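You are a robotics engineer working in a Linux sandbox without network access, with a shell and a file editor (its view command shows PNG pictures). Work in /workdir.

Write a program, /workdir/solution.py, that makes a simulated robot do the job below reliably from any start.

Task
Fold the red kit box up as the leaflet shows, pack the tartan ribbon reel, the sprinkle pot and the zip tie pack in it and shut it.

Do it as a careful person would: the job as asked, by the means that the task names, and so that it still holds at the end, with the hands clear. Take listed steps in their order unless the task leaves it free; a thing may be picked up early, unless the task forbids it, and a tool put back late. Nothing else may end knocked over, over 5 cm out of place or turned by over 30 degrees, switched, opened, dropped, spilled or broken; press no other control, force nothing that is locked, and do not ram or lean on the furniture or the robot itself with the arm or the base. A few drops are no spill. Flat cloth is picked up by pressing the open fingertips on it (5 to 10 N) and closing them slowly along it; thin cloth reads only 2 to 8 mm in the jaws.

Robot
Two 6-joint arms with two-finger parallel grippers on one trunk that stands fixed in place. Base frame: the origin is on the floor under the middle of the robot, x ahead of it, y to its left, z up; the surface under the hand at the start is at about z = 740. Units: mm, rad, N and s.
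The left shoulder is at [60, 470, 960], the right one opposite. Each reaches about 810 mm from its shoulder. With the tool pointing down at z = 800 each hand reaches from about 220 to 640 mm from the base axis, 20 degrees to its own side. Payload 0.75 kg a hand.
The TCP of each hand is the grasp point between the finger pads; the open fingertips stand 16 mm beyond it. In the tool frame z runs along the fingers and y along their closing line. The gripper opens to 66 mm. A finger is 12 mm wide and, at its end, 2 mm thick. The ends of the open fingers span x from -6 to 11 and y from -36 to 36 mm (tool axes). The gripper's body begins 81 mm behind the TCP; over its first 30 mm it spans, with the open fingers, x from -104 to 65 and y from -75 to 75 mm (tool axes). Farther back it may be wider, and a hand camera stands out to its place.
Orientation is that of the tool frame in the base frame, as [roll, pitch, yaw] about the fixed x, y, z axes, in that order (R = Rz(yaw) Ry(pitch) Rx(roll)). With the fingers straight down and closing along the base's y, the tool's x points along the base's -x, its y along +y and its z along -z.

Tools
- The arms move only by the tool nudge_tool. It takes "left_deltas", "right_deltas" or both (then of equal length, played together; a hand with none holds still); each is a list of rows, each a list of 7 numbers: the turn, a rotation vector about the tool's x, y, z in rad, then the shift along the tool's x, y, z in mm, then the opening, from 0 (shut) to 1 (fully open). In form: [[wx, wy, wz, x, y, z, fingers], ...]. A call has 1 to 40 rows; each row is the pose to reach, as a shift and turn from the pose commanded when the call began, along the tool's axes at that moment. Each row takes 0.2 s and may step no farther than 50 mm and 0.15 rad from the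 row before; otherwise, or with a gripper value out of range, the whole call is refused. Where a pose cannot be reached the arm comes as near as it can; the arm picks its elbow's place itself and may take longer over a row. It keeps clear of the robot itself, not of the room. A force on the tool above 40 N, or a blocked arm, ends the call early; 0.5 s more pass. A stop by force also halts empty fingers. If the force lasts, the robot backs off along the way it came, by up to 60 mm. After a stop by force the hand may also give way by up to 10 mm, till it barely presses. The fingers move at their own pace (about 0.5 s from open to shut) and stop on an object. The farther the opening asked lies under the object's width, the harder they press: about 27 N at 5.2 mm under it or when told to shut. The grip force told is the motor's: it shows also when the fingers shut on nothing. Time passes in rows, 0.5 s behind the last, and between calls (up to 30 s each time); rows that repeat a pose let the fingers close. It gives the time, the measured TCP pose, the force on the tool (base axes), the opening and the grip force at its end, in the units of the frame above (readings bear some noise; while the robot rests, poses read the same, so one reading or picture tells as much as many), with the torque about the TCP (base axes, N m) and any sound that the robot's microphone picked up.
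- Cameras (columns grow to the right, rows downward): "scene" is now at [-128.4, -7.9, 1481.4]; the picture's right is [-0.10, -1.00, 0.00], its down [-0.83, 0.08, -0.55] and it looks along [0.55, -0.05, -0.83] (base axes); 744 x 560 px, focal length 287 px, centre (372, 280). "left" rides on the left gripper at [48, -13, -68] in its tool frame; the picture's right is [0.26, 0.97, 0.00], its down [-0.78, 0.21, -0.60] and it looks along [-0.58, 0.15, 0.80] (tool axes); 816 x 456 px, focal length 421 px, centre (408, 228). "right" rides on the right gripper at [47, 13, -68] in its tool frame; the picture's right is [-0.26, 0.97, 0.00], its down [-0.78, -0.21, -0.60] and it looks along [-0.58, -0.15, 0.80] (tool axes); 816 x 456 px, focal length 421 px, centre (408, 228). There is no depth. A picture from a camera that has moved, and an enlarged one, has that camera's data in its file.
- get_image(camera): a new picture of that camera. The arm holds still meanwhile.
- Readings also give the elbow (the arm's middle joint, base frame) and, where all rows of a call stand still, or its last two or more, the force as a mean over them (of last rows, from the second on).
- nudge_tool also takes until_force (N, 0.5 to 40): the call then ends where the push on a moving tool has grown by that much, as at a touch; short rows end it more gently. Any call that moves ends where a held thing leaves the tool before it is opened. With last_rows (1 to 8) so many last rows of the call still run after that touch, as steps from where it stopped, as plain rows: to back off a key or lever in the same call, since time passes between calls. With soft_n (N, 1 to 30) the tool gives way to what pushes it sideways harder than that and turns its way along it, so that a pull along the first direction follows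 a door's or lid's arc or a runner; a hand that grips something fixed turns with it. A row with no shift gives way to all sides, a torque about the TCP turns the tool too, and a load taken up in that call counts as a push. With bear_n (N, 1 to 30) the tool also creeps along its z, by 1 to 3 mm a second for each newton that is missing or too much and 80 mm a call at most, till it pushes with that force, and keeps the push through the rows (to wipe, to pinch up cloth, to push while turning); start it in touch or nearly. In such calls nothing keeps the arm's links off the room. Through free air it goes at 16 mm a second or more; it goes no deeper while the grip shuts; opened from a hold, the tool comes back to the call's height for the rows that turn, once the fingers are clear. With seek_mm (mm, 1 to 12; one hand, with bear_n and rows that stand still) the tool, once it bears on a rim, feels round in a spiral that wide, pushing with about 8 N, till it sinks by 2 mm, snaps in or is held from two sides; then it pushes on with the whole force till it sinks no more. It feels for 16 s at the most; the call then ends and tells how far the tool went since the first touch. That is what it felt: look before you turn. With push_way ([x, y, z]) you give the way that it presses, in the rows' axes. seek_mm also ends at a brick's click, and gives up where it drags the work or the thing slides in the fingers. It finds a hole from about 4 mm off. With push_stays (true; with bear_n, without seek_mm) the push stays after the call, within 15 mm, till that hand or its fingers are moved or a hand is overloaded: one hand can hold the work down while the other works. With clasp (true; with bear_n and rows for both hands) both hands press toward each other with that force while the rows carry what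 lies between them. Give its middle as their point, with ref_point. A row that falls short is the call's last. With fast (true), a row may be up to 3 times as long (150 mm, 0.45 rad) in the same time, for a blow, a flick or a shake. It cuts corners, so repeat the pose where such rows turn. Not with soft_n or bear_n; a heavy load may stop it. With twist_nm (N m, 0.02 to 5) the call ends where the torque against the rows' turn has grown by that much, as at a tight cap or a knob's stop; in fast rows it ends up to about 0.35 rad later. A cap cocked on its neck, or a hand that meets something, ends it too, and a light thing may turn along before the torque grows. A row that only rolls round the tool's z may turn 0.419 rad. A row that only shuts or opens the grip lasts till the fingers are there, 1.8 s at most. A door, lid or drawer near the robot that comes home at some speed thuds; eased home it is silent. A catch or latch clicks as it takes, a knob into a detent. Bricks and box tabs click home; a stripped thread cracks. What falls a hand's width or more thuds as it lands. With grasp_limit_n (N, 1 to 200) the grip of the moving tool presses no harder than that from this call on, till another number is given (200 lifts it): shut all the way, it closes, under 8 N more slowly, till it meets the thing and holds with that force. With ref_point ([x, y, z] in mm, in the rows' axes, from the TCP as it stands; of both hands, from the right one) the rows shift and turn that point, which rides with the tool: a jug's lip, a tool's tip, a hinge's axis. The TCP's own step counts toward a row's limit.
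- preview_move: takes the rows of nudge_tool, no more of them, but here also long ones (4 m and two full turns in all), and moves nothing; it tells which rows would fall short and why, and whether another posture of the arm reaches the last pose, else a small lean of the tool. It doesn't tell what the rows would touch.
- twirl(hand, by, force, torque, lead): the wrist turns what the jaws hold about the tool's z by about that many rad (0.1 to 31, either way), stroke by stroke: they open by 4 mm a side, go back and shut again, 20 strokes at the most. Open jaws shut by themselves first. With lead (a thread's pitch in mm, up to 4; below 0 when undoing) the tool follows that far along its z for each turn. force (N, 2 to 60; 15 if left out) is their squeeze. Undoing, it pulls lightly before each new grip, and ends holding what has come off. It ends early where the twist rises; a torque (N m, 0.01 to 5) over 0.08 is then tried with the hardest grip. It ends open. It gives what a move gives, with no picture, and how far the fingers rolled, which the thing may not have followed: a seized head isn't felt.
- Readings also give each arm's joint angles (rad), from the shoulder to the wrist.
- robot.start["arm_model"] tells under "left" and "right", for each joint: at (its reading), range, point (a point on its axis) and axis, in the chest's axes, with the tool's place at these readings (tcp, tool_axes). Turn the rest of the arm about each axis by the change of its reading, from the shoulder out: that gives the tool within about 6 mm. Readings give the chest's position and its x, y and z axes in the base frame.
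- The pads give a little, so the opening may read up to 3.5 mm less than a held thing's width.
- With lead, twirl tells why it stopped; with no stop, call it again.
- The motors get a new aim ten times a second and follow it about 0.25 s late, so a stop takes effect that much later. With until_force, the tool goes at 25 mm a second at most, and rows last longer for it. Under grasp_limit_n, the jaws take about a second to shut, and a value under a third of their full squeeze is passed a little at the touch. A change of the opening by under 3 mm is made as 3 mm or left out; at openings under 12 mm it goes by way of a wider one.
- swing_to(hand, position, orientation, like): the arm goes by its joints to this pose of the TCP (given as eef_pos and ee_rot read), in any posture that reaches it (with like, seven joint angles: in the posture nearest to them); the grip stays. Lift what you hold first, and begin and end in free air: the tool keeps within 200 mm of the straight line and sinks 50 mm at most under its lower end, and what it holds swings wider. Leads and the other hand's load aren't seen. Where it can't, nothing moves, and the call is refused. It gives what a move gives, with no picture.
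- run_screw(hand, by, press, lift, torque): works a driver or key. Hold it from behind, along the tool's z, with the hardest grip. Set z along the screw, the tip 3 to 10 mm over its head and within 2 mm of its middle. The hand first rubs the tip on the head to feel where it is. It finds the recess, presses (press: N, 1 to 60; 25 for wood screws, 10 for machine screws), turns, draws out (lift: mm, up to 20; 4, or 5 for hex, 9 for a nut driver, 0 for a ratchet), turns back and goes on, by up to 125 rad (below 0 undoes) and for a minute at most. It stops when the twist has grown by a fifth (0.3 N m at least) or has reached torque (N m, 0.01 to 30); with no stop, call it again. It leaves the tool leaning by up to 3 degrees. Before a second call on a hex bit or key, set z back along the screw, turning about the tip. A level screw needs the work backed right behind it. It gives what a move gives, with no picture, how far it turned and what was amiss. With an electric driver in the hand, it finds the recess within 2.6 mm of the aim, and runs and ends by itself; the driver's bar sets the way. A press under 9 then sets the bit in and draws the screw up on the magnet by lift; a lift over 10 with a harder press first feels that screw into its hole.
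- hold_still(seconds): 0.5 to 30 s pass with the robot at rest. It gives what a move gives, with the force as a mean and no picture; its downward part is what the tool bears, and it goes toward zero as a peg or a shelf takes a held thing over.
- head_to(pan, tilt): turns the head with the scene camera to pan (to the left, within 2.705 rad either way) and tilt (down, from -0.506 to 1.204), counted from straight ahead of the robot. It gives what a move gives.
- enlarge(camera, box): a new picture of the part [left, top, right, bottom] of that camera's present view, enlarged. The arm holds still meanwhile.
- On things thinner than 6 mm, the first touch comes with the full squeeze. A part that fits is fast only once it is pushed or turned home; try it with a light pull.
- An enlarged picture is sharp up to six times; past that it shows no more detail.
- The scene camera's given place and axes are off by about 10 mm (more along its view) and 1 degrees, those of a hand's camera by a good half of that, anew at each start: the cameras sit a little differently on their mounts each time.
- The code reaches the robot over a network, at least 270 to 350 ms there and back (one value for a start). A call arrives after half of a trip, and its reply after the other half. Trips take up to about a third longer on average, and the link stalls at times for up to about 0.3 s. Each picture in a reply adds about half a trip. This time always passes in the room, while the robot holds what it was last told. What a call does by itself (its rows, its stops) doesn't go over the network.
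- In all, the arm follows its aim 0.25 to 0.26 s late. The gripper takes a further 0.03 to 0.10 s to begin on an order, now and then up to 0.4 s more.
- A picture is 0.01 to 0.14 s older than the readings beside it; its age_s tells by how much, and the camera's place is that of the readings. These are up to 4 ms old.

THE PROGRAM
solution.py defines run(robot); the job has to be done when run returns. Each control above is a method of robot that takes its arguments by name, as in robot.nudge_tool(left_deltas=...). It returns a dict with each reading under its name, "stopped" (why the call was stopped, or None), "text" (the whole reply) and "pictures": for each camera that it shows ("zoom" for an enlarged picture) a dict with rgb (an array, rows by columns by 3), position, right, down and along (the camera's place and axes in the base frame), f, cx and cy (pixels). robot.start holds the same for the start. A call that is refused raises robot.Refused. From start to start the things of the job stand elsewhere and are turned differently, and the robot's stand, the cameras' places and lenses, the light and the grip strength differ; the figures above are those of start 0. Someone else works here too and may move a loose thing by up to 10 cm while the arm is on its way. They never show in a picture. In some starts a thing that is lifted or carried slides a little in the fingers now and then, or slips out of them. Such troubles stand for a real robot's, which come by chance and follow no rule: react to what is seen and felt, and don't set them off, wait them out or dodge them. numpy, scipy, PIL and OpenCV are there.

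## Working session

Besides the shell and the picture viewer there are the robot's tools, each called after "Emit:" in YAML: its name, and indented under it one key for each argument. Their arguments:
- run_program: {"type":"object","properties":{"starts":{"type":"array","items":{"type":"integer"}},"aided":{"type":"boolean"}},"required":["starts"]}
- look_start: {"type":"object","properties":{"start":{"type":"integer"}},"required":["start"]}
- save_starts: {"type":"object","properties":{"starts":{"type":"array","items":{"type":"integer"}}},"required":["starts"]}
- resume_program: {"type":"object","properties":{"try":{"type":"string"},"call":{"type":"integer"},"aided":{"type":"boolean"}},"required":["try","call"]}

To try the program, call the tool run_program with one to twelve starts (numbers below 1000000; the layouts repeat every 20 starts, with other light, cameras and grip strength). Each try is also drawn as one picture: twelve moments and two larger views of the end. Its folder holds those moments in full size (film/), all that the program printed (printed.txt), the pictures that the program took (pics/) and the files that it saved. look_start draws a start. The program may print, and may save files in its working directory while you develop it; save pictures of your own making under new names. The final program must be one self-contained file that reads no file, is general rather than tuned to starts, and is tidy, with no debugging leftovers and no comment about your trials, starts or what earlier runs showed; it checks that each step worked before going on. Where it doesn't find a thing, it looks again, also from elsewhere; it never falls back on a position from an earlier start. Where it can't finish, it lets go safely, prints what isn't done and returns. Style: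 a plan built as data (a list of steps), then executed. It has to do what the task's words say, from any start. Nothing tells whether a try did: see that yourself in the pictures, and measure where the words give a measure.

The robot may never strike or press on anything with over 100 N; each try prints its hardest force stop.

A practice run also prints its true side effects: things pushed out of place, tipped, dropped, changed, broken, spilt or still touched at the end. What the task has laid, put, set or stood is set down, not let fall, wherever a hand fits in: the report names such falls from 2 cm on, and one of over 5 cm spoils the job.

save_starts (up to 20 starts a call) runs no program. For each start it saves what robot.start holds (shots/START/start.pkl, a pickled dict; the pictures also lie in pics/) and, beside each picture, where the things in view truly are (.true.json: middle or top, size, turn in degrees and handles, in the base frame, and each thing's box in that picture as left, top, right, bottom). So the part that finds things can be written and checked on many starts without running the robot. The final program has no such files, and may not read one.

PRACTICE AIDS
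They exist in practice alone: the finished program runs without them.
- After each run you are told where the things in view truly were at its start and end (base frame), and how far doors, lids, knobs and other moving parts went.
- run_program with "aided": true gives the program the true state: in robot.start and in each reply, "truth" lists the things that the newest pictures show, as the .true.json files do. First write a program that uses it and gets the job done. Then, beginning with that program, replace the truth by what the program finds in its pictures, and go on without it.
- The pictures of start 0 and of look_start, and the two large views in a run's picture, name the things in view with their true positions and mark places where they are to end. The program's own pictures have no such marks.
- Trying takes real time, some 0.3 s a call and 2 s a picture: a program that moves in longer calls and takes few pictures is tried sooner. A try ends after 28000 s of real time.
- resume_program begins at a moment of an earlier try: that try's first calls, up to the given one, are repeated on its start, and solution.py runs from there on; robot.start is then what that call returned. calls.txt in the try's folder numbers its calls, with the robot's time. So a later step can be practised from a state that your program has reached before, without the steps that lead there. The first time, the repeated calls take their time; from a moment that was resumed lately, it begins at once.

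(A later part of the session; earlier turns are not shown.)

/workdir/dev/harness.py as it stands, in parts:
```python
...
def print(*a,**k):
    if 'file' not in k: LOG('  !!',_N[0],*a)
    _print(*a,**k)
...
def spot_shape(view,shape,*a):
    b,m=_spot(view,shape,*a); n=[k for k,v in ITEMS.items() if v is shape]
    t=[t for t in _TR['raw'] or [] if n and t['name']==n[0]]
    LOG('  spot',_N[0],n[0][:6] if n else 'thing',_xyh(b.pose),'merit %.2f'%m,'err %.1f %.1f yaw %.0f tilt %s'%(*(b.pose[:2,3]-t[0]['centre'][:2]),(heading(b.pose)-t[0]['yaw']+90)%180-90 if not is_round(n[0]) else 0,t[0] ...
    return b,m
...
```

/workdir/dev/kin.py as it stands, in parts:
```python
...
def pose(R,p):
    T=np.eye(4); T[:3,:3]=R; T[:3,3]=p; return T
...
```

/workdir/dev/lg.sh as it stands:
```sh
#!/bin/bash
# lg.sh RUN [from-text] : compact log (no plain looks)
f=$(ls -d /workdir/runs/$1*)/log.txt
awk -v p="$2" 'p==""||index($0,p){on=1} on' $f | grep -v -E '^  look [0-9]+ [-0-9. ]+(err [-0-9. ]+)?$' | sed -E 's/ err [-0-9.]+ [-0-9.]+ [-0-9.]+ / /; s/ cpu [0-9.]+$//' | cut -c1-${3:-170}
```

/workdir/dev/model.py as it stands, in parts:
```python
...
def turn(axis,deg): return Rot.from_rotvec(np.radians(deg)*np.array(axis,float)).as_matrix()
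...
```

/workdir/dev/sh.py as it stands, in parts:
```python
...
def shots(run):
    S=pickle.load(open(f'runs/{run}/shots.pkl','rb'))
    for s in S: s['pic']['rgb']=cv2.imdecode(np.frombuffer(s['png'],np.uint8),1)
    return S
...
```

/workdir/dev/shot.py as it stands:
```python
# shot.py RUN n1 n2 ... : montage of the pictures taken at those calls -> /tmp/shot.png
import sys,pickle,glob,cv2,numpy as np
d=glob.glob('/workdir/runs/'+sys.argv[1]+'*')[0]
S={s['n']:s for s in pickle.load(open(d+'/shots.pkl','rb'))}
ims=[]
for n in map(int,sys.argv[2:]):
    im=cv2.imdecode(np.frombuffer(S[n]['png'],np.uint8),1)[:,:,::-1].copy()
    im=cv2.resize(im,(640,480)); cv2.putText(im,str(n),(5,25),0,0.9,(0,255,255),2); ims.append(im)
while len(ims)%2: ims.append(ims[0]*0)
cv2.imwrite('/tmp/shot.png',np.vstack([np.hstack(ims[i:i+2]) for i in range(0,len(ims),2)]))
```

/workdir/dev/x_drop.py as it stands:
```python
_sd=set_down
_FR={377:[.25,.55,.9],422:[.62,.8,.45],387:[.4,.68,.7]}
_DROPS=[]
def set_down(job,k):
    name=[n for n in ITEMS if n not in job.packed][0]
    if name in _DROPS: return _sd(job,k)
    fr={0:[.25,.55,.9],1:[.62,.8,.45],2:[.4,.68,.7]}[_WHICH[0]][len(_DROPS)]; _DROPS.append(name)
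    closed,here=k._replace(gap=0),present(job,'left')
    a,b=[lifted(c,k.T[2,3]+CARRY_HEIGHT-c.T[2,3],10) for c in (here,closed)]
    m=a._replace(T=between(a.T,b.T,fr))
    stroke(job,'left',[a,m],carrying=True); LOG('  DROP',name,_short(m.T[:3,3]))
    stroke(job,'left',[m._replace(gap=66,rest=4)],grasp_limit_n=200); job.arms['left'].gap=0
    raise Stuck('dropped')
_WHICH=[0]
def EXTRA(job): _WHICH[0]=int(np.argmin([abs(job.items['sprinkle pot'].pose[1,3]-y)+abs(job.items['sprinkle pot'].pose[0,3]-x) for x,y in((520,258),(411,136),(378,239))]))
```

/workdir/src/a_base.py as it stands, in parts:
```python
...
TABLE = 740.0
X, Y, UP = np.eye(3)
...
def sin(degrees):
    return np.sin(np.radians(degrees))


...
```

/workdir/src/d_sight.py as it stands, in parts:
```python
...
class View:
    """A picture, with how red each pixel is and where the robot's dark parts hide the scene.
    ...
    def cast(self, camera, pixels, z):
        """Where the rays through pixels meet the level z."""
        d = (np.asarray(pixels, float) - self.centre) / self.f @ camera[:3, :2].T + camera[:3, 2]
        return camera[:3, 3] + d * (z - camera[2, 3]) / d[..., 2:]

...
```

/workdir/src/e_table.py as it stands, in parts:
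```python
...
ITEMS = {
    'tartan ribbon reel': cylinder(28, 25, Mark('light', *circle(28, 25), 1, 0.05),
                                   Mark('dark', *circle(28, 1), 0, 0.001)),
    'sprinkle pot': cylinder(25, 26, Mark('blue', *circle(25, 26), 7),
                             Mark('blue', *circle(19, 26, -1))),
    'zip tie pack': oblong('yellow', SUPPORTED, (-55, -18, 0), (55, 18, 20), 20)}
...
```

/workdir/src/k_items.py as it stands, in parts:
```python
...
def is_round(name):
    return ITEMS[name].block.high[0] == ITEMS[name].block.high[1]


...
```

Emit:
resume_program:
  try: "120_start141"
  call: 348
  aided: true

```text
start 141: the program ran to its end; ended at 1141 s after 53 calls; force stops 0; side effects: trim ribbon was dropped, not set down; tartan ribbon reel was let fall 7 cm into its place; picture: runs/122_start141/film.png
truly, at the start (base frame, mm): red kit box middle [410.0, -230.0, 741.0], turned 165.0 degrees; tartan ribbon reel middle [326.0, 133.0, 756.0], turned -88.0 degrees; red kit box inside top [410.0, -231.0, 743.0], turned 165.0 degrees; sprinkle pot middle [411.0, 136.0, 757.0], turned -88.0 degrees; zip tie pack middle [496.0, 140.0, 754.0], turned -88.0 degrees; trims tray middle [416.0, 137.0, 746.0], turned -88.0 degrees; red kit box right side middle [292.0, -199.0, 741.0], turned to 0.0 degrees (shut 90.0, open 0.0); red kit box front wall middle [442.0, -107.0, 741.0], turned to -0.0 degrees (shut 90.0, open 0.0); red kit box right front ear middle [324.0, -76.0, 741.0], turned to -0.0 degrees (shut 90.0, open 0.0); red kit box wall top middle [449.0, -79.0, 741.0], turned to -0.0 degrees (shut 90.0, open 0.0); red kit box back wall middle [378.0, -353.0, 741.0], turned to -0.0 degrees (shut 90.0,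 open 0.0); red kit box right back ear middle [260.0, -322.0, 741.0], turned to 0.0 degrees (shut 90.0, open 0.0); red kit box left side middle [528.0, -261.0, 741.0], turned to 0.0 degrees (shut 90.0, open 0.0); red kit box inner wall middle [456.0, -51.0, 741.0], turned to 0.0 degrees (shut 90.0, open 0.0); red kit box left front ear middle [560.0, -137.0, 741.0], turned to -0.0 degrees (shut 90.0, open 0.0); towel middle [480.0, 333.0, 761.0], its own corners [[614.0, 348.0, 742.0], [541.0, 395.0, 741.0], [345.0, 269.0, 763.0], [470.0, 348.0, 783.0]], 21% lying open
truly, at the end (base frame, mm): red kit box middle [333.0, -72.0, 741.0], turned -176.0 degrees; tartan ribbon reel middle [351.0, -11.0, 755.0], turned -132.0 degrees; red kit box inside top [333.0, -74.0, 743.0], turned -176.0 degrees; sprinkle pot middle [411.0, 136.0, 757.0], turned -88.0 degrees; zip tie pack middle [496.0, 140.0, 754.0], turned -88.0 degrees; red kit box lid flap middle [353.0, -370.0, 907.0], turned to 50.5 degrees (shut 90.0, open 0.0); red kit box lid middle [348.0, -293.0, 827.0], turned to 6.2 degrees (shut 90.0, open 0.0); towel middle [480.0, 333.0, 761.0], its own corners [[614.0, 348.0, 742.0], [541.0, 395.0, 741.0], [345.0, 269.0, 763.0], [470.0, 348.0, 783.0]], 21% lying open; red kit box right lid wing middle [257.0, -290.0, 845.0], turned to 93.6 degrees (shut 90.0, open 0.0); red kit box left lid wing middle [438.0, -278.0, 845.0], turned to 92.4 degrees (shut 90.0, open 0.0); red t-shirt middle [525.0, -803.0, 772.0], its own corners (two of the hem, then the upper outer ends) [[520.0, -724.0, 741.0], [528.0, -796.0, 741.0], [426.0, -852.0, 741.0], [602.0, -748.0, 741.0]], the middle of its top edge [502.0, -887.0, 745.0], 21% lying open; trims tray middle [416.0,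 137.0, 746.0], turned -88.0 degrees; red kit box back wall middle [341.0, -195.0, 755.0], turned to 31.3 degrees (shut 90.0, open 0.0)
truly, parts that move: red kit box right side turns from 90 (shut) to 0 (open) degrees: 0 at the start, 0 to 160.3 on the way, 90 at the end; red kit box front wall turns from 90 (shut) to 0 (open) degrees: -0 at the start, -0 to 89.9 on the way, 89.4 at the end; red kit box right front ear turns from 90 (shut) to 0 (open) degrees: -0 at the start, -72.2 to 115.4 on the way, 89.6 at the end; red kit box wall top turns from 90 (shut) to 0 (open) degrees: -0 at the start, -0.1 to 96.7 on the way, 90.3 at the end; red kit box back wall turns from 90 (shut) to 0 (open) degrees: -0 at the start, -0.2 to 35.9 on the way, 31.3 at the end; red kit box right back ear turns from 90 (shut) to 0 (open) degrees: 0 at the start, -72.6 to 122 on the way, 91.5 at the end; red kit box left side turns from 90 (shut) to 0 (open) degrees: 0 at the start, 0 to 162.6 on the way, 90.4 at the end; red kit box inner wall turns from 90 (shut) to 0 (open) degrees: 0 at the start, 0 to 109.2 on the way, 88.9 at the end
Trying to pack the tartan ribbon reel: dropped.
NOT DONE pack the tartan ribbon reel
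```

```bash
cd /workdir && for r in 121 122; do bash dev/lg.sh $r | grep -v "^  look" | cut -c1-130 | head -60; echo; done
```

```text
PACK THE TARTAN RIBBON REEL try 0 call 306 t 904
  slide 306 371 -69 181.6 -> 335 -70 181.6 ['r(0,30)']
  plan 318 l 2.2 None l 0.7 (-32,42)
  spot 322 tartan 600 261 0.0 merit 0.84 err -5.4 0.8 yaw 0 tilt 0
  DROP tartan ribbon reel (-218.2,-226.4,98.1)
  !! 326 Trying to pack the tartan ribbon reel: dropped.
  spot 332 tartan 536 158 0.0 merit 0.65 err -11.1 -2.8 yaw 0 tilt 16
  spot 333 tartan 270 -206 0.0 merit 0.59 err -276.6 -367.3 yaw 0 tilt 16
  spot 334 tartan 415 376 0.0 merit 0.59 err -132.1 215.4 yaw 0 tilt 16
  spot 335 tartan 446 -1 0.0 merit 0.39 err -101.0 -162.2 yaw 0 tilt 16
  spot 336 tartan 270 -206 0.0 merit 0.56 err -276.8 -366.7 yaw 0 tilt 16
  spot 337 tartan 350 -415 0.0 merit 0.33 err -196.7 -576.2 yaw 0 tilt 16
  spot 338 tartan 434 224 0.0 merit 0.44 err -113.5 63.3 yaw 0 tilt 16
  spot 339 tartan 542 157 0.0 merit 0.65 err -4.6 -3.9 yaw 0 tilt 16
  spot 340 tartan 488 -257 0.0 merit 0.33 err -58.7 -418.4 yaw 0 tilt 16
  spot 341 tartan 517 -303 0.0 merit 0.39 err -29.9 -464.2 yaw 0 tilt 16
  !! 341 After trying to pack the tartan ribbon reel: the tartan ribbon reel is not to be seen.
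PACK THE TARTAN RIBBON REEL try 1 call 341 t 968
  plan 341 l 2.2 None l 0.7 (-32,42)
  spot 344 tartan 583 278 0.0 merit 0.10 err 35.9 116.9 yaw 0 tilt 16
  spot 347 tartan 537 157 0.0 merit 0.58 err -10.3 -3.9 yaw 0 tilt 16
  spot 348 tartan 270 -202 0.0 merit 0.55 err -277.0 -363.4 yaw 0 tilt 16
  spot 349 tartan 415 376 0.0 merit 0.57 err -132.1 215.4 yaw 0 tilt 16
  spot 350 tartan 254 5 0.0 merit 0.46 err -293.1 -155.9 yaw 0 tilt 16
  spot 351 tartan 271 -206 0.0 merit 0.56 err -276.0 -367.4 yaw 0 tilt 16
  spot 352 tartan 353 -425 0.0 merit 0.32 err -193.9 -585.9 yaw 0 tilt 16
  spot 353 tartan 434 224 0.0 merit 0.42 err -113.5 63.3 yaw 0 tilt 16
  spot 354 tartan 542 157 0.0 merit 0.65 err -4.6 -3.9 yaw 0 tilt 16
  spot 355 tartan 494 -255 0.0 merit 0.29 err -53.2 -416.1 yaw 0 tilt 16
  spot 356 tartan 514 -304 0.0 merit 0.32 err -32.6 -465.0 yaw 0 tilt 16
  !! 356 After trying to pack the tartan ribbon reel: the tartan ribbon reel is not to be seen.
PACK THE TARTAN RIBBON REEL try 2 call 356 t 986
  plan 356 l 2.2 None l 0.7 (-32,42)
  spot 359 tartan 584 278 0.0 merit 0.11 err 37.3 117.3 yaw 0 tilt 16
  spot 362 tartan 536 158 0.0 merit 0.65 err -11.4 -2.8 yaw 0 tilt 16
  spot 363 tartan 271 -207 0.0 merit 0.61 err -275.9 -367.6 yaw 0 tilt 16
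  spot 364 tartan 415 376 0.0 merit 0.59 err -132.1 215.4 yaw 0 tilt 16
  spot 365 tartan 254 -10 0.0 merit 0.44 err -292.7 -171.5 yaw 0 tilt 16
  spot 366 tartan 271 -206 0.0 merit 0.57 err -276.4 -367.4 yaw 0 tilt 16
  spot 367 tartan 360 -490 0.0 merit 0.26 err -186.9 -651.3 yaw 0 tilt 16
  spot 368 tartan 434 224 0.0 merit 0.43 err -113.5 62.9 yaw 0 tilt 16
  spot 369 tartan 542 157 0.0 merit 0.65 err -4.6 -3.9 yaw 0 tilt 16
  spot 370 tartan 445 -133 0.0 merit 0.42 err -102.2 -294.3 yaw 0 tilt 16
  spot 371 tartan 516 -320 0.0 merit 0.35 err -31.1 -480.9 yaw 0 tilt 16
  !! 371 After trying to pack the tartan ribbon reel: the tartan ribbon reel is not to be seen.
PACK THE TARTAN RIBBON REEL try 3 call 371 t 1004
  plan 371 l 2.2 None l 0.7 (-32,42)
  spot 374 tartan 583 279 0.0 merit 0.14 err 36.4 118.0 yaw 0 tilt 16
  spot 377 tartan 536 158 0.0 merit 0.63 err -11.4 -3.2 yaw 0 tilt 16
  spot 378 tartan 271 -207 0.0 merit 0.59 err -276.2 -367.7 yaw 0 tilt 16
  spot 379 tartan 415 376 0.0 merit 0.58 err -132.1 215.4 yaw 0 tilt 16
  spot 380 tartan 433 228 0.0 merit 0.44 err -114.2 66.5 yaw 0 tilt 16
  spot 381 tartan 270 -204 0.0 merit 0.56 err -276.8 -365.5 yaw 0 tilt 16
  spot 382 tartan 350 -415 0.0 merit 0.36 err -196.7 -575.8 yaw 0 tilt 16
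  spot 383 tartan 434 224 0.0 merit 0.45 err -113.5 63.3 yaw 0 tilt 16
  spot 384 tartan 542 157 0.0 merit 0.65 err -4.6 -3.9 yaw 0 tilt 16
  spot 385 tartan 516 -300 0.0 merit 0.45 err -31.4 -461.2 yaw 0 tilt 16
  spot 386 tartan 513 -314 0.0 merit 0.43 err -34.2 -475.1 yaw 0 tilt 16
  !! 386 After trying to pack the tartan ribbon reel: the tartan ribbon reel is not to be seen.
PACK THE TARTAN RIBBON REEL try 4 call 386 t 1023

PACK THE TARTAN RIBBON REEL try 0 call 349 t 1021
  slide 349 379 -79 181.0 -> 335 -70 181.0 ['r(0,30)']
  plan 361 l 1.1 None l 2.3 (-32,34)
  spot 365 tartan 327 134 0.0 merit 0.70 err 0.8 0.7 yaw 0 tilt 0
  DROP tartan ribbon reel (-20.2,-57.6,98.4)
  !! 369 Trying to pack the tartan ribbon reel: dropped.
  spot 375 tartan 354 -12 0.0 merit 0.97 err 3.1 -1.4 yaw 0 tilt 0
PACK THE TARTAN RIBBON REEL try 1 call 375 t 1088
  plan 375 l 4.6 None l 2.3 (-32,34)
  spot 378 tartan 335 -23 0.0 merit 0.34 err -15.6 -11.9 yaw 0 tilt 0
  spot 381 tartan 354 -12 0.0 merit 0.98 err 3.2 -1.3 yaw 0 tilt 0
PACK THE TARTAN RIBBON REEL try 2 call 381 t 1100
  plan 381 l 0.7 None l 5.1 (0,2)
  spot 384 tartan 339 -13 0.0 merit 0.41 err -11.7 -1.6 yaw 0 tilt 0
  spot 387 tartan 354 -12 0.0 merit 0.98 err 2.9 -1.2 yaw 0 tilt 0
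PACK THE TARTAN RIBBON REEL try 3 call 387 t 1112
  plan 387 l 0.7 None l 5.4 (-8,-14)
  spot 390 tartan 351 -12 0.0 merit 0.36 err 0.3 -0.8 yaw 0 tilt 0
  spot 393 tartan 354 -12 0.0 merit 0.98 err 3.4 -1.5 yaw 0 tilt 0
PACK THE TARTAN RIBBON REEL try 4 call 393 t 1124
  plan 393 l 0.7 None l 5.1 (-8,-6)
  spot 396 tartan 351 -13 0.0 merit 0.39 err -0.3 -1.7 yaw 0 tilt 0
  spot 399 tartan 354 -12 0.0 merit 0.98 err 3.2 -1.4 yaw 0 tilt 0
  !! 399 NOT DONE pack the tartan ribbon reel
END 401 t 1140
```

```bash
cd /workdir; cat dev/sh.py | head -20; cat > dev/tilt.py <<'E'
exec(open('/workdir/dev/sh.py').read())
def tipped(shape,tilt):
    lean=pose(turn(X,tilt),shape.block.high[1]*sin(tilt)*UP)
    return shape._replace(block=shape.block._replace(pose=shape.block.pose@lean))
S=[s for s in shots('121_start140') if 332<=s['n']<=341]
for s in S:
    v=View(s['pic']); v.camera=v.camera@s['mount']
    near=v.cast(v.camera,v.size/2,TABLE)[:2]; out=[]
    for name in ITEMS:
      for tilt in (0,16,32):
        t=time.time(); yaws=np.arange(0,360,30 if is_round(name) else 8) if tilt else [0] if is_round(name) else np.arange(0,180,8)
        b,m=spot_shape(v,tipped(ITEMS[name],tilt),[*np.add.outer(near,np.arange(-150,150,3.5)),yaws],(3,2,1.5))
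        out.append('%.2f@%.0f,%.0f'%(m,*b.pose[:2,3]))
      out.append('|')
    print(s['n'],*out,'%.1fs'%(time.time()-t),flush=True)
E
python3 dev/tilt.py; python3 dev/shot.py 121_start140 332 339
```

```text
exec(open('/workdir/dev/ld.py').read())
def shots(run):
    S=pickle.load(open(f'runs/{run}/shots.pkl','rb'))
    for s in S: s['pic']['rgb']=cv2.imdecode(np.frombuffer(s['png'],np.uint8),1)
    return S
def view_of(s):
    if s['cam']=='scene': v=View(s['pic']); v.camera=v.camera@s['mount']
    else:
        h=s['cam']; v=View(s['pic'],black=66); a=s['arms'][h]; r=s['reply']; q=ik(h,read_pose(r,h),np.delete(r[h+'_joint angles'],2)); v.camera=fk(h,q+a['offsets'])@a['tool']@a['mount']
    return v
332 0.65@536,158 0.90@538,162 0.81@550,157 | 1.00@511,256 0.71@504,260 0.54@520,248 | 1.00@427,255 0.92@427,254 0.84@426,253 | 1.9s
333 0.59@270,-206 0.69@269,-210 0.46@404,59 | 0.03@226,84 0.04@222,43 0.05@270,74 | 0.34@393,19 0.32@236,-29 0.33@240,-28 | 1.7s
334 0.58@415,376 0.81@296,403 0.96@296,409 | 0.04@224,293 0.07@458,217 0.12@459,250 | 1.00@428,254 0.92@427,254 0.85@426,253 | 1.7s
335 0.40@433,224 0.71@389,193 0.49@433,1 | 0.03@225,51 0.06@451,223 0.08@452,214 | 0.41@429,218 0.48@423,228 0.45@426,228 | 1.8s
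336 0.56@270,-206 0.69@268,-210 0.71@454,-142 | 0.02@228,-26 0.03@454,-29 0.04@448,-114 | 0.36@438,-116 0.37@437,-115 0.31@438,-114 | 1.7s
337 0.31@359,-437 0.42@342,-414 0.49@348,-427 | 0.00@162,-410 0.00@173,-382 0.00@159,-358 | 0.17@266,-354 0.18@260,-344 0.19@303,-340 | 1.9s
338 0.59@414,377 0.71@423,373 0.87@427,372 | 1.00@511,256 0.71@504,259 0.52@513,268 | 1.00@428,255 0.92@427,254 0.84@426,253 | 1.7s
339 0.64@542,157 0.90@539,162 0.77@550,156 | 0.13@504,214 0.15@490,215 0.38@503,237 | 0.38@428,211 0.40@422,228 0.38@450,181 | 1.7s
340 0.43@456,-116 0.50@456,-136 0.63@563,-229 | 0.02@460,-86 0.03@455,-101 0.03@447,-69 | 0.41@438,-117 0.42@436,-115 0.34@438,-114 | 2.2s
341 0.38@518,-324 0.42@512,-302 0.50@525,-331 | 0.00@405,-595 0.00@405,-595 0.00@405,-595 | 0.18@592,-328 0.21@492,-429 0.27@512,-429 | 1.6s
```

View /tmp/shot.png

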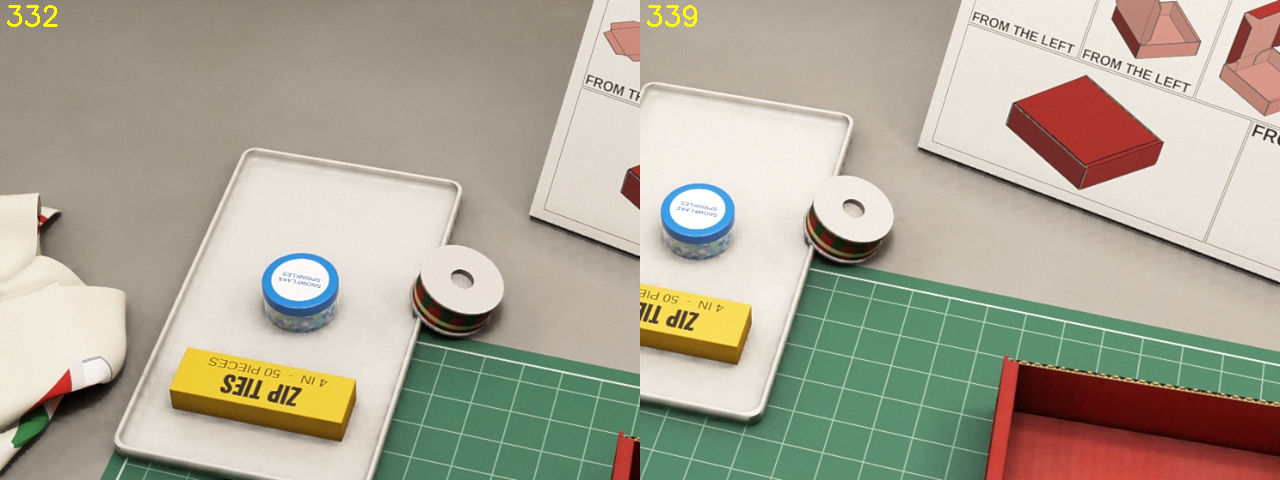

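```bash
cd /workdir && ls src && wc -l src/*.py && cat src/k_items.py && cat dev/tilt.py && cat dev/x_drop.py
```

```text
a_base.py
b_arm.py
c_box.py
d_sight.py
e_table.py
f_rig.py
g_plan.py
h_calib.py
i_walls.py
j_lid.py
k_items.py
z_run.py
   132 src/a_base.py
   119 src/b_arm.py
   113 src/c_box.py
   248 src/d_sight.py
    77 src/e_table.py
   215 src/f_rig.py
   413 src/g_plan.py
   208 src/h_calib.py
   338 src/i_walls.py
   230 src/j_lid.py
   177 src/k_items.py
    96 src/z_run.py
  2366 total
# ---------------------------------------------------------------------------- packing
# job.items has the loose items in the base frame, job.packed those in the box in its frame.

SLOTS = {'tartan ribbon reel': (-32, 42), 'sprinkle pot': (-36, -31), 'zip tie pack': (41, 8)}
INSIDE = Block(np.eye(4), (-86, -64, -20), (86, 97, 50))
SQUEEZE, CARRY_HEIGHT = 9, 72


def is_round(name):
    return ITEMS[name].block.high[0] == ITEMS[name].block.high[1]


def footprint(name, T):
    return apply(T, circle(ITEMS[name].block.high[0], 0)[0] if is_round(name)
                 else ITEMS[name].marks[0].rim)


def overhang(name, T):
    """How far an item at T in the box frame stands out of the room that the closing lid leaves."""
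    return block_distance(footprint(name, T), INSIDE.low, INSIDE.high).max()


def note_item(job, name, block):
    job.items.pop(name, None)
    job.packed.pop(name, None)
    within = block._replace(pose=inv(job.box) @ block.pose)
    if roll_is_down(job) and overhang(name, within.pose) < 2:
        job.packed[name] = within
    else:
        job.items[name] = block


def spot_items(job, names, near, view=None, span=150):
    """Looks for items around a place, by default with the scene camera; gives those found."""
    corners = np.array(list(product(*np.add.outer(near, (-span, span)), [TABLE])))
    view, found = view or job.zoom(corners, 8), []
    for name in names:
        spans = [*np.add.outer(near, np.arange(-span, span, 3.5)),
                 [0] if is_round(name) else np.arange(0, 180, 8)]
        block, merit = spot_shape(view, ITEMS[name], spans, (3, 2, 1.5))
        if merit > 0.8:
            note_item(job, name, block)
            found.append(name)
    return found


def find_item(job, name):
    """Finds an item where it last was, or else anywhere on the table, also from a hand."""
    park(job, *SIGN)
    measure(job, {})
    places = [job.items[name].pose[:2, 3]] if name in job.items else []
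    places += [job.box[:2, 3], *product((330, 580), (330, 80, -170, -420))]
    if any(spot_items(job, [name], near) for near in places):
        return
    for x, y in places:
        hand = 'left' if y > -100 else 'right'
        R = leaning(25, bearing(np.eye(4), hand, (x, y)), 1)
        try:
            go(job, hand, pose(R, (x, y, TABLE) - 170 * R[:, 2]), FULL_GAP)
        except Stuck:
            continue
        found = spot_items(job, [name], (x, y), job.hand_view(hand))
        park(job, hand)
        if found:
            return
    raise Stuck(f'the {name} is not to be seen')


def grasp_key(name, T, lean, flip, play):
    """The open hand around an item at T, leaning back along the item's x."""
    _, half, height = ITEMS[name].block.high
    k = key(leaning(lean, 0, flip), (height / 2 + 4) * UP, tip() - 9 * UP,
            min(2 * half + play, FULL_GAP), step=5)
    return k._replace(T=T @ k.T)


def viewing(k):
    """The key from which the hand's camera sees the item of a grasp key from the side."""
    return Key(shifted(k.T, k.T[:3, :3] @ (25, 0, -65)), FULL_GAP)


def detour(name, slot):
    return norm(slot[:2, 3] - SLOTS[name]) / 12 + abs(heading(slot) + 90) / 20


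def free_slots(job, name):
    """Places in the box where the item has room, the ones nearest its own slot first."""
    slots = [pose(turn(UP, yaw), (*np.add(SLOTS[name], shift), CARD))
             for shift in product(range(-96, 97, 8), repeat=2)
             for yaw in ([-90] if is_round(name) else [-90, -70, -45, 0, -135])]
    return sorted((T for T in slots if overhang(name, T) < -7 and all(
        block_distance(apply(inv(block.pose), footprint(name, T)), block.low, block.high).min() > 5
        for block in job.packed.values())), key=partial(detour, name))


def pack_planner(job, name):
    """A planner for picking an item up and setting it down in the box, level all the way."""
    slots, near = free_slots(job, name), 5 if len(job.packed) < len(ITEMS) - 1 else 24
    slots = slots[:near] + slots[near + job.attempt::len(slots) // 20 + 1] * int(job.attempt > 1)

    def turned(B, T, swings):
        if not is_round(name):
            return [T, T @ pose(turn(UP, 180), NOTHING)]
        return [pose(turn(UP, bearing(B, 'left', T[:2, 3]) + s), T[:3, 3]) for s in swings]

    def planner(B):
        room, best = Room(job, B, (name, 'tray'), 3), (np.inf, None, None)
        for lean, flip in ((0, 1), (0, -1), (14, -1), (26, -1), (36, -1)):
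            picks = room.rank([
                Choice((lean / 25) ** 2, 'left', [viewing(k), k], None)
                for T in turned(B, inv(B) @ job.items[name].pose, (0, -30, 30, -60, 60))
                for k in [grasp_key(name, T, lean, flip, 22)]], 3)
            drops = room.rank([
                Choice(detour(name, slot), 'left', [lifted(k, CARRY_HEIGHT), k], slot)
                for slot in slots * bool(picks) for T in turned(B, slot, (0, -25, 25))
                for k in [grasp_key(name, T, lean, flip, 10)]], 3)
            for pick, drop in product(picks, drops):
                way = line(lifted(pick.keys[1], CARRY_HEIGHT).T, drop.keys[0].T, 30, 0.2)
                keys = [pick.keys[1]._replace(T=T) for T in way]
                carry = room.rate(Choice(pick.cost + drop.cost, 'left', keys, None))
                if carry and carry.cost < best[0]:
                    best = (carry.cost, pick, drop)
        return best
    return planner


def aim_at_item(job, name, k):
    """Corrects a grasp key by what the hand's camera sees from above the item."""
    job.wait(0.6)
    old = job.items[name].pose
    spans = [*np.add.outer(old[:2, 3], np.arange(-18, 19, 2.0)),
             heading(old) + (np.zeros(1) if is_round(name) else np.arange(-12, 13, 3.0))]
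    block, merit = spot_shape(job.hand_view('left'), ITEMS[name], spans, (2.5, 1.5, 1))
    if merit < 0.55 or norm(block.pose[:2, 3] - old[:2, 3]) > 15:
        raise Moved(f'the {name} has moved')
    job.items[name] = block
    return k._replace(T=inv(job.box) @ block.pose @ inv(old) @ job.box @ k.T)


def in_hand(job, name):
    return abs(job.reading('left', 'opening') + 2 - 2 * ITEMS[name].block.high[1]) < 6


def set_down(job, k):
    """Carries the held item over to where the key has it, sets it down and lets go."""
    closed, here = k._replace(gap=0), present(job, 'left')
    over = [lifted(c, k.T[2, 3] + CARRY_HEIGHT - c.T[2, 3], step)
            for c, step in ((here, 8), (closed, 12))]
    stroke(job, 'left', over, carrying=True)
    job.check_box()
    stroke(job, 'left', [lifted(closed, 10, 8), closed._replace(push=-3 * UP, step=3, rest=2)],
           carrying=True)
    stroke(job, 'left', [k._replace(rest=3), lifted(k, CARRY_HEIGHT)], grasp_limit_n=200)


def pack(job, name):
    if name not in job.items:
        return
    pick, drop = arrange(job, (335, -70), pack_planner(job, name), ease=8 if job.packed else 1.5)
    park(job, 'right')
    reach(job, 'left', pick.keys)
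    grasp = aim_at_item(job, name, pick.keys[1])
    stroke(job, 'left', [drawn_back(grasp, 50, 8), drawn_back(grasp, 30, 8), grasp])
    if shortfall(job, 'left')[2] < -7:
        raise Stuck('a finger has come down on it')
    settle(job, 'left')
    stroke(job, 'left', [grasp._replace(gap=0, rest=8)], grasp_limit_n=SQUEEZE)
    if not in_hand(job, name):
        raise Stuck('it is not in the fingers')
    origin = job.box @ grasp.T
    try:
        set_down(job, drop.keys[1])
    except Stuck:
        if in_hand(job, name) and job.arms['left'].gap == 0:
            set_down(job, grasp._replace(T=inv(job.box) @ origin))
        raise
    job.items[name] = job.items[name]._replace(pose=job.box @ drop.tag)
exec(open('/workdir/dev/sh.py').read())
def tipped(shape,tilt):
    lean=pose(turn(X,tilt),shape.block.high[1]*sin(tilt)*UP)
    return shape._replace(block=shape.block._replace(pose=shape.block.pose@lean))
S=[s for s in shots('121_start140') if 332<=s['n']<=341]
for s in S:
    v=View(s['pic']); v.camera=v.camera@s['mount']
    near=v.cast(v.camera,v.size/2,TABLE)[:2]; out=[]
    for name in ITEMS:
      for tilt in (0,16,32):
        t=time.time(); yaws=np.arange(0,360,30 if is_round(name) else 8) if tilt else [0] if is_round(name) else np.arange(0,180,8)
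        b,m=spot_shape(v,tipped(ITEMS[name],tilt),[*np.add.outer(near,np.arange(-150,150,3.5)),yaws],(3,2,1.5))
        out.append('%.2f@%.0f,%.0f'%(m,*b.pose[:2,3]))
      out.append('|')
    print(s['n'],*out,'%.1fs'%(time.time()-t),flush=True)
_sd=set_down
_FR={377:[.25,.55,.9],422:[.62,.8,.45],387:[.4,.68,.7]}
_DROPS=[]
def set_down(job,k):
    name=[n for n in ITEMS if n not in job.packed][0]
    if name in _DROPS: return _sd(job,k)
    fr={0:[.25,.55,.9],1:[.62,.8,.45],2:[.4,.68,.7]}[_WHICH[0]][len(_DROPS)]; _DROPS.append(name)
    closed,here=k._replace(gap=0),present(job,'left')
    a,b=[lifted(c,k.T[2,3]+CARRY_HEIGHT-c.T[2,3],10) for c in (here,closed)]
    m=a._replace(T=between(a.T,b.T,fr))
    stroke(job,'left',[a,m],carrying=True); LOG('  DROP',name,_short(m.T[:3,3]))
    stroke(job,'left',[m._replace(gap=66,rest=4)],grasp_limit_n=200); job.arms['left'].gap=0
    raise Stuck('dropped')
_WHICH=[0]
def EXTRA(job): _WHICH[0]=int(np.argmin([abs(job.items['sprinkle pot'].pose[1,3]-y)+abs(job.items['sprinkle pot'].pose[0,3]-x) for x,y in((520,258),(411,136),(378,239))]))
```

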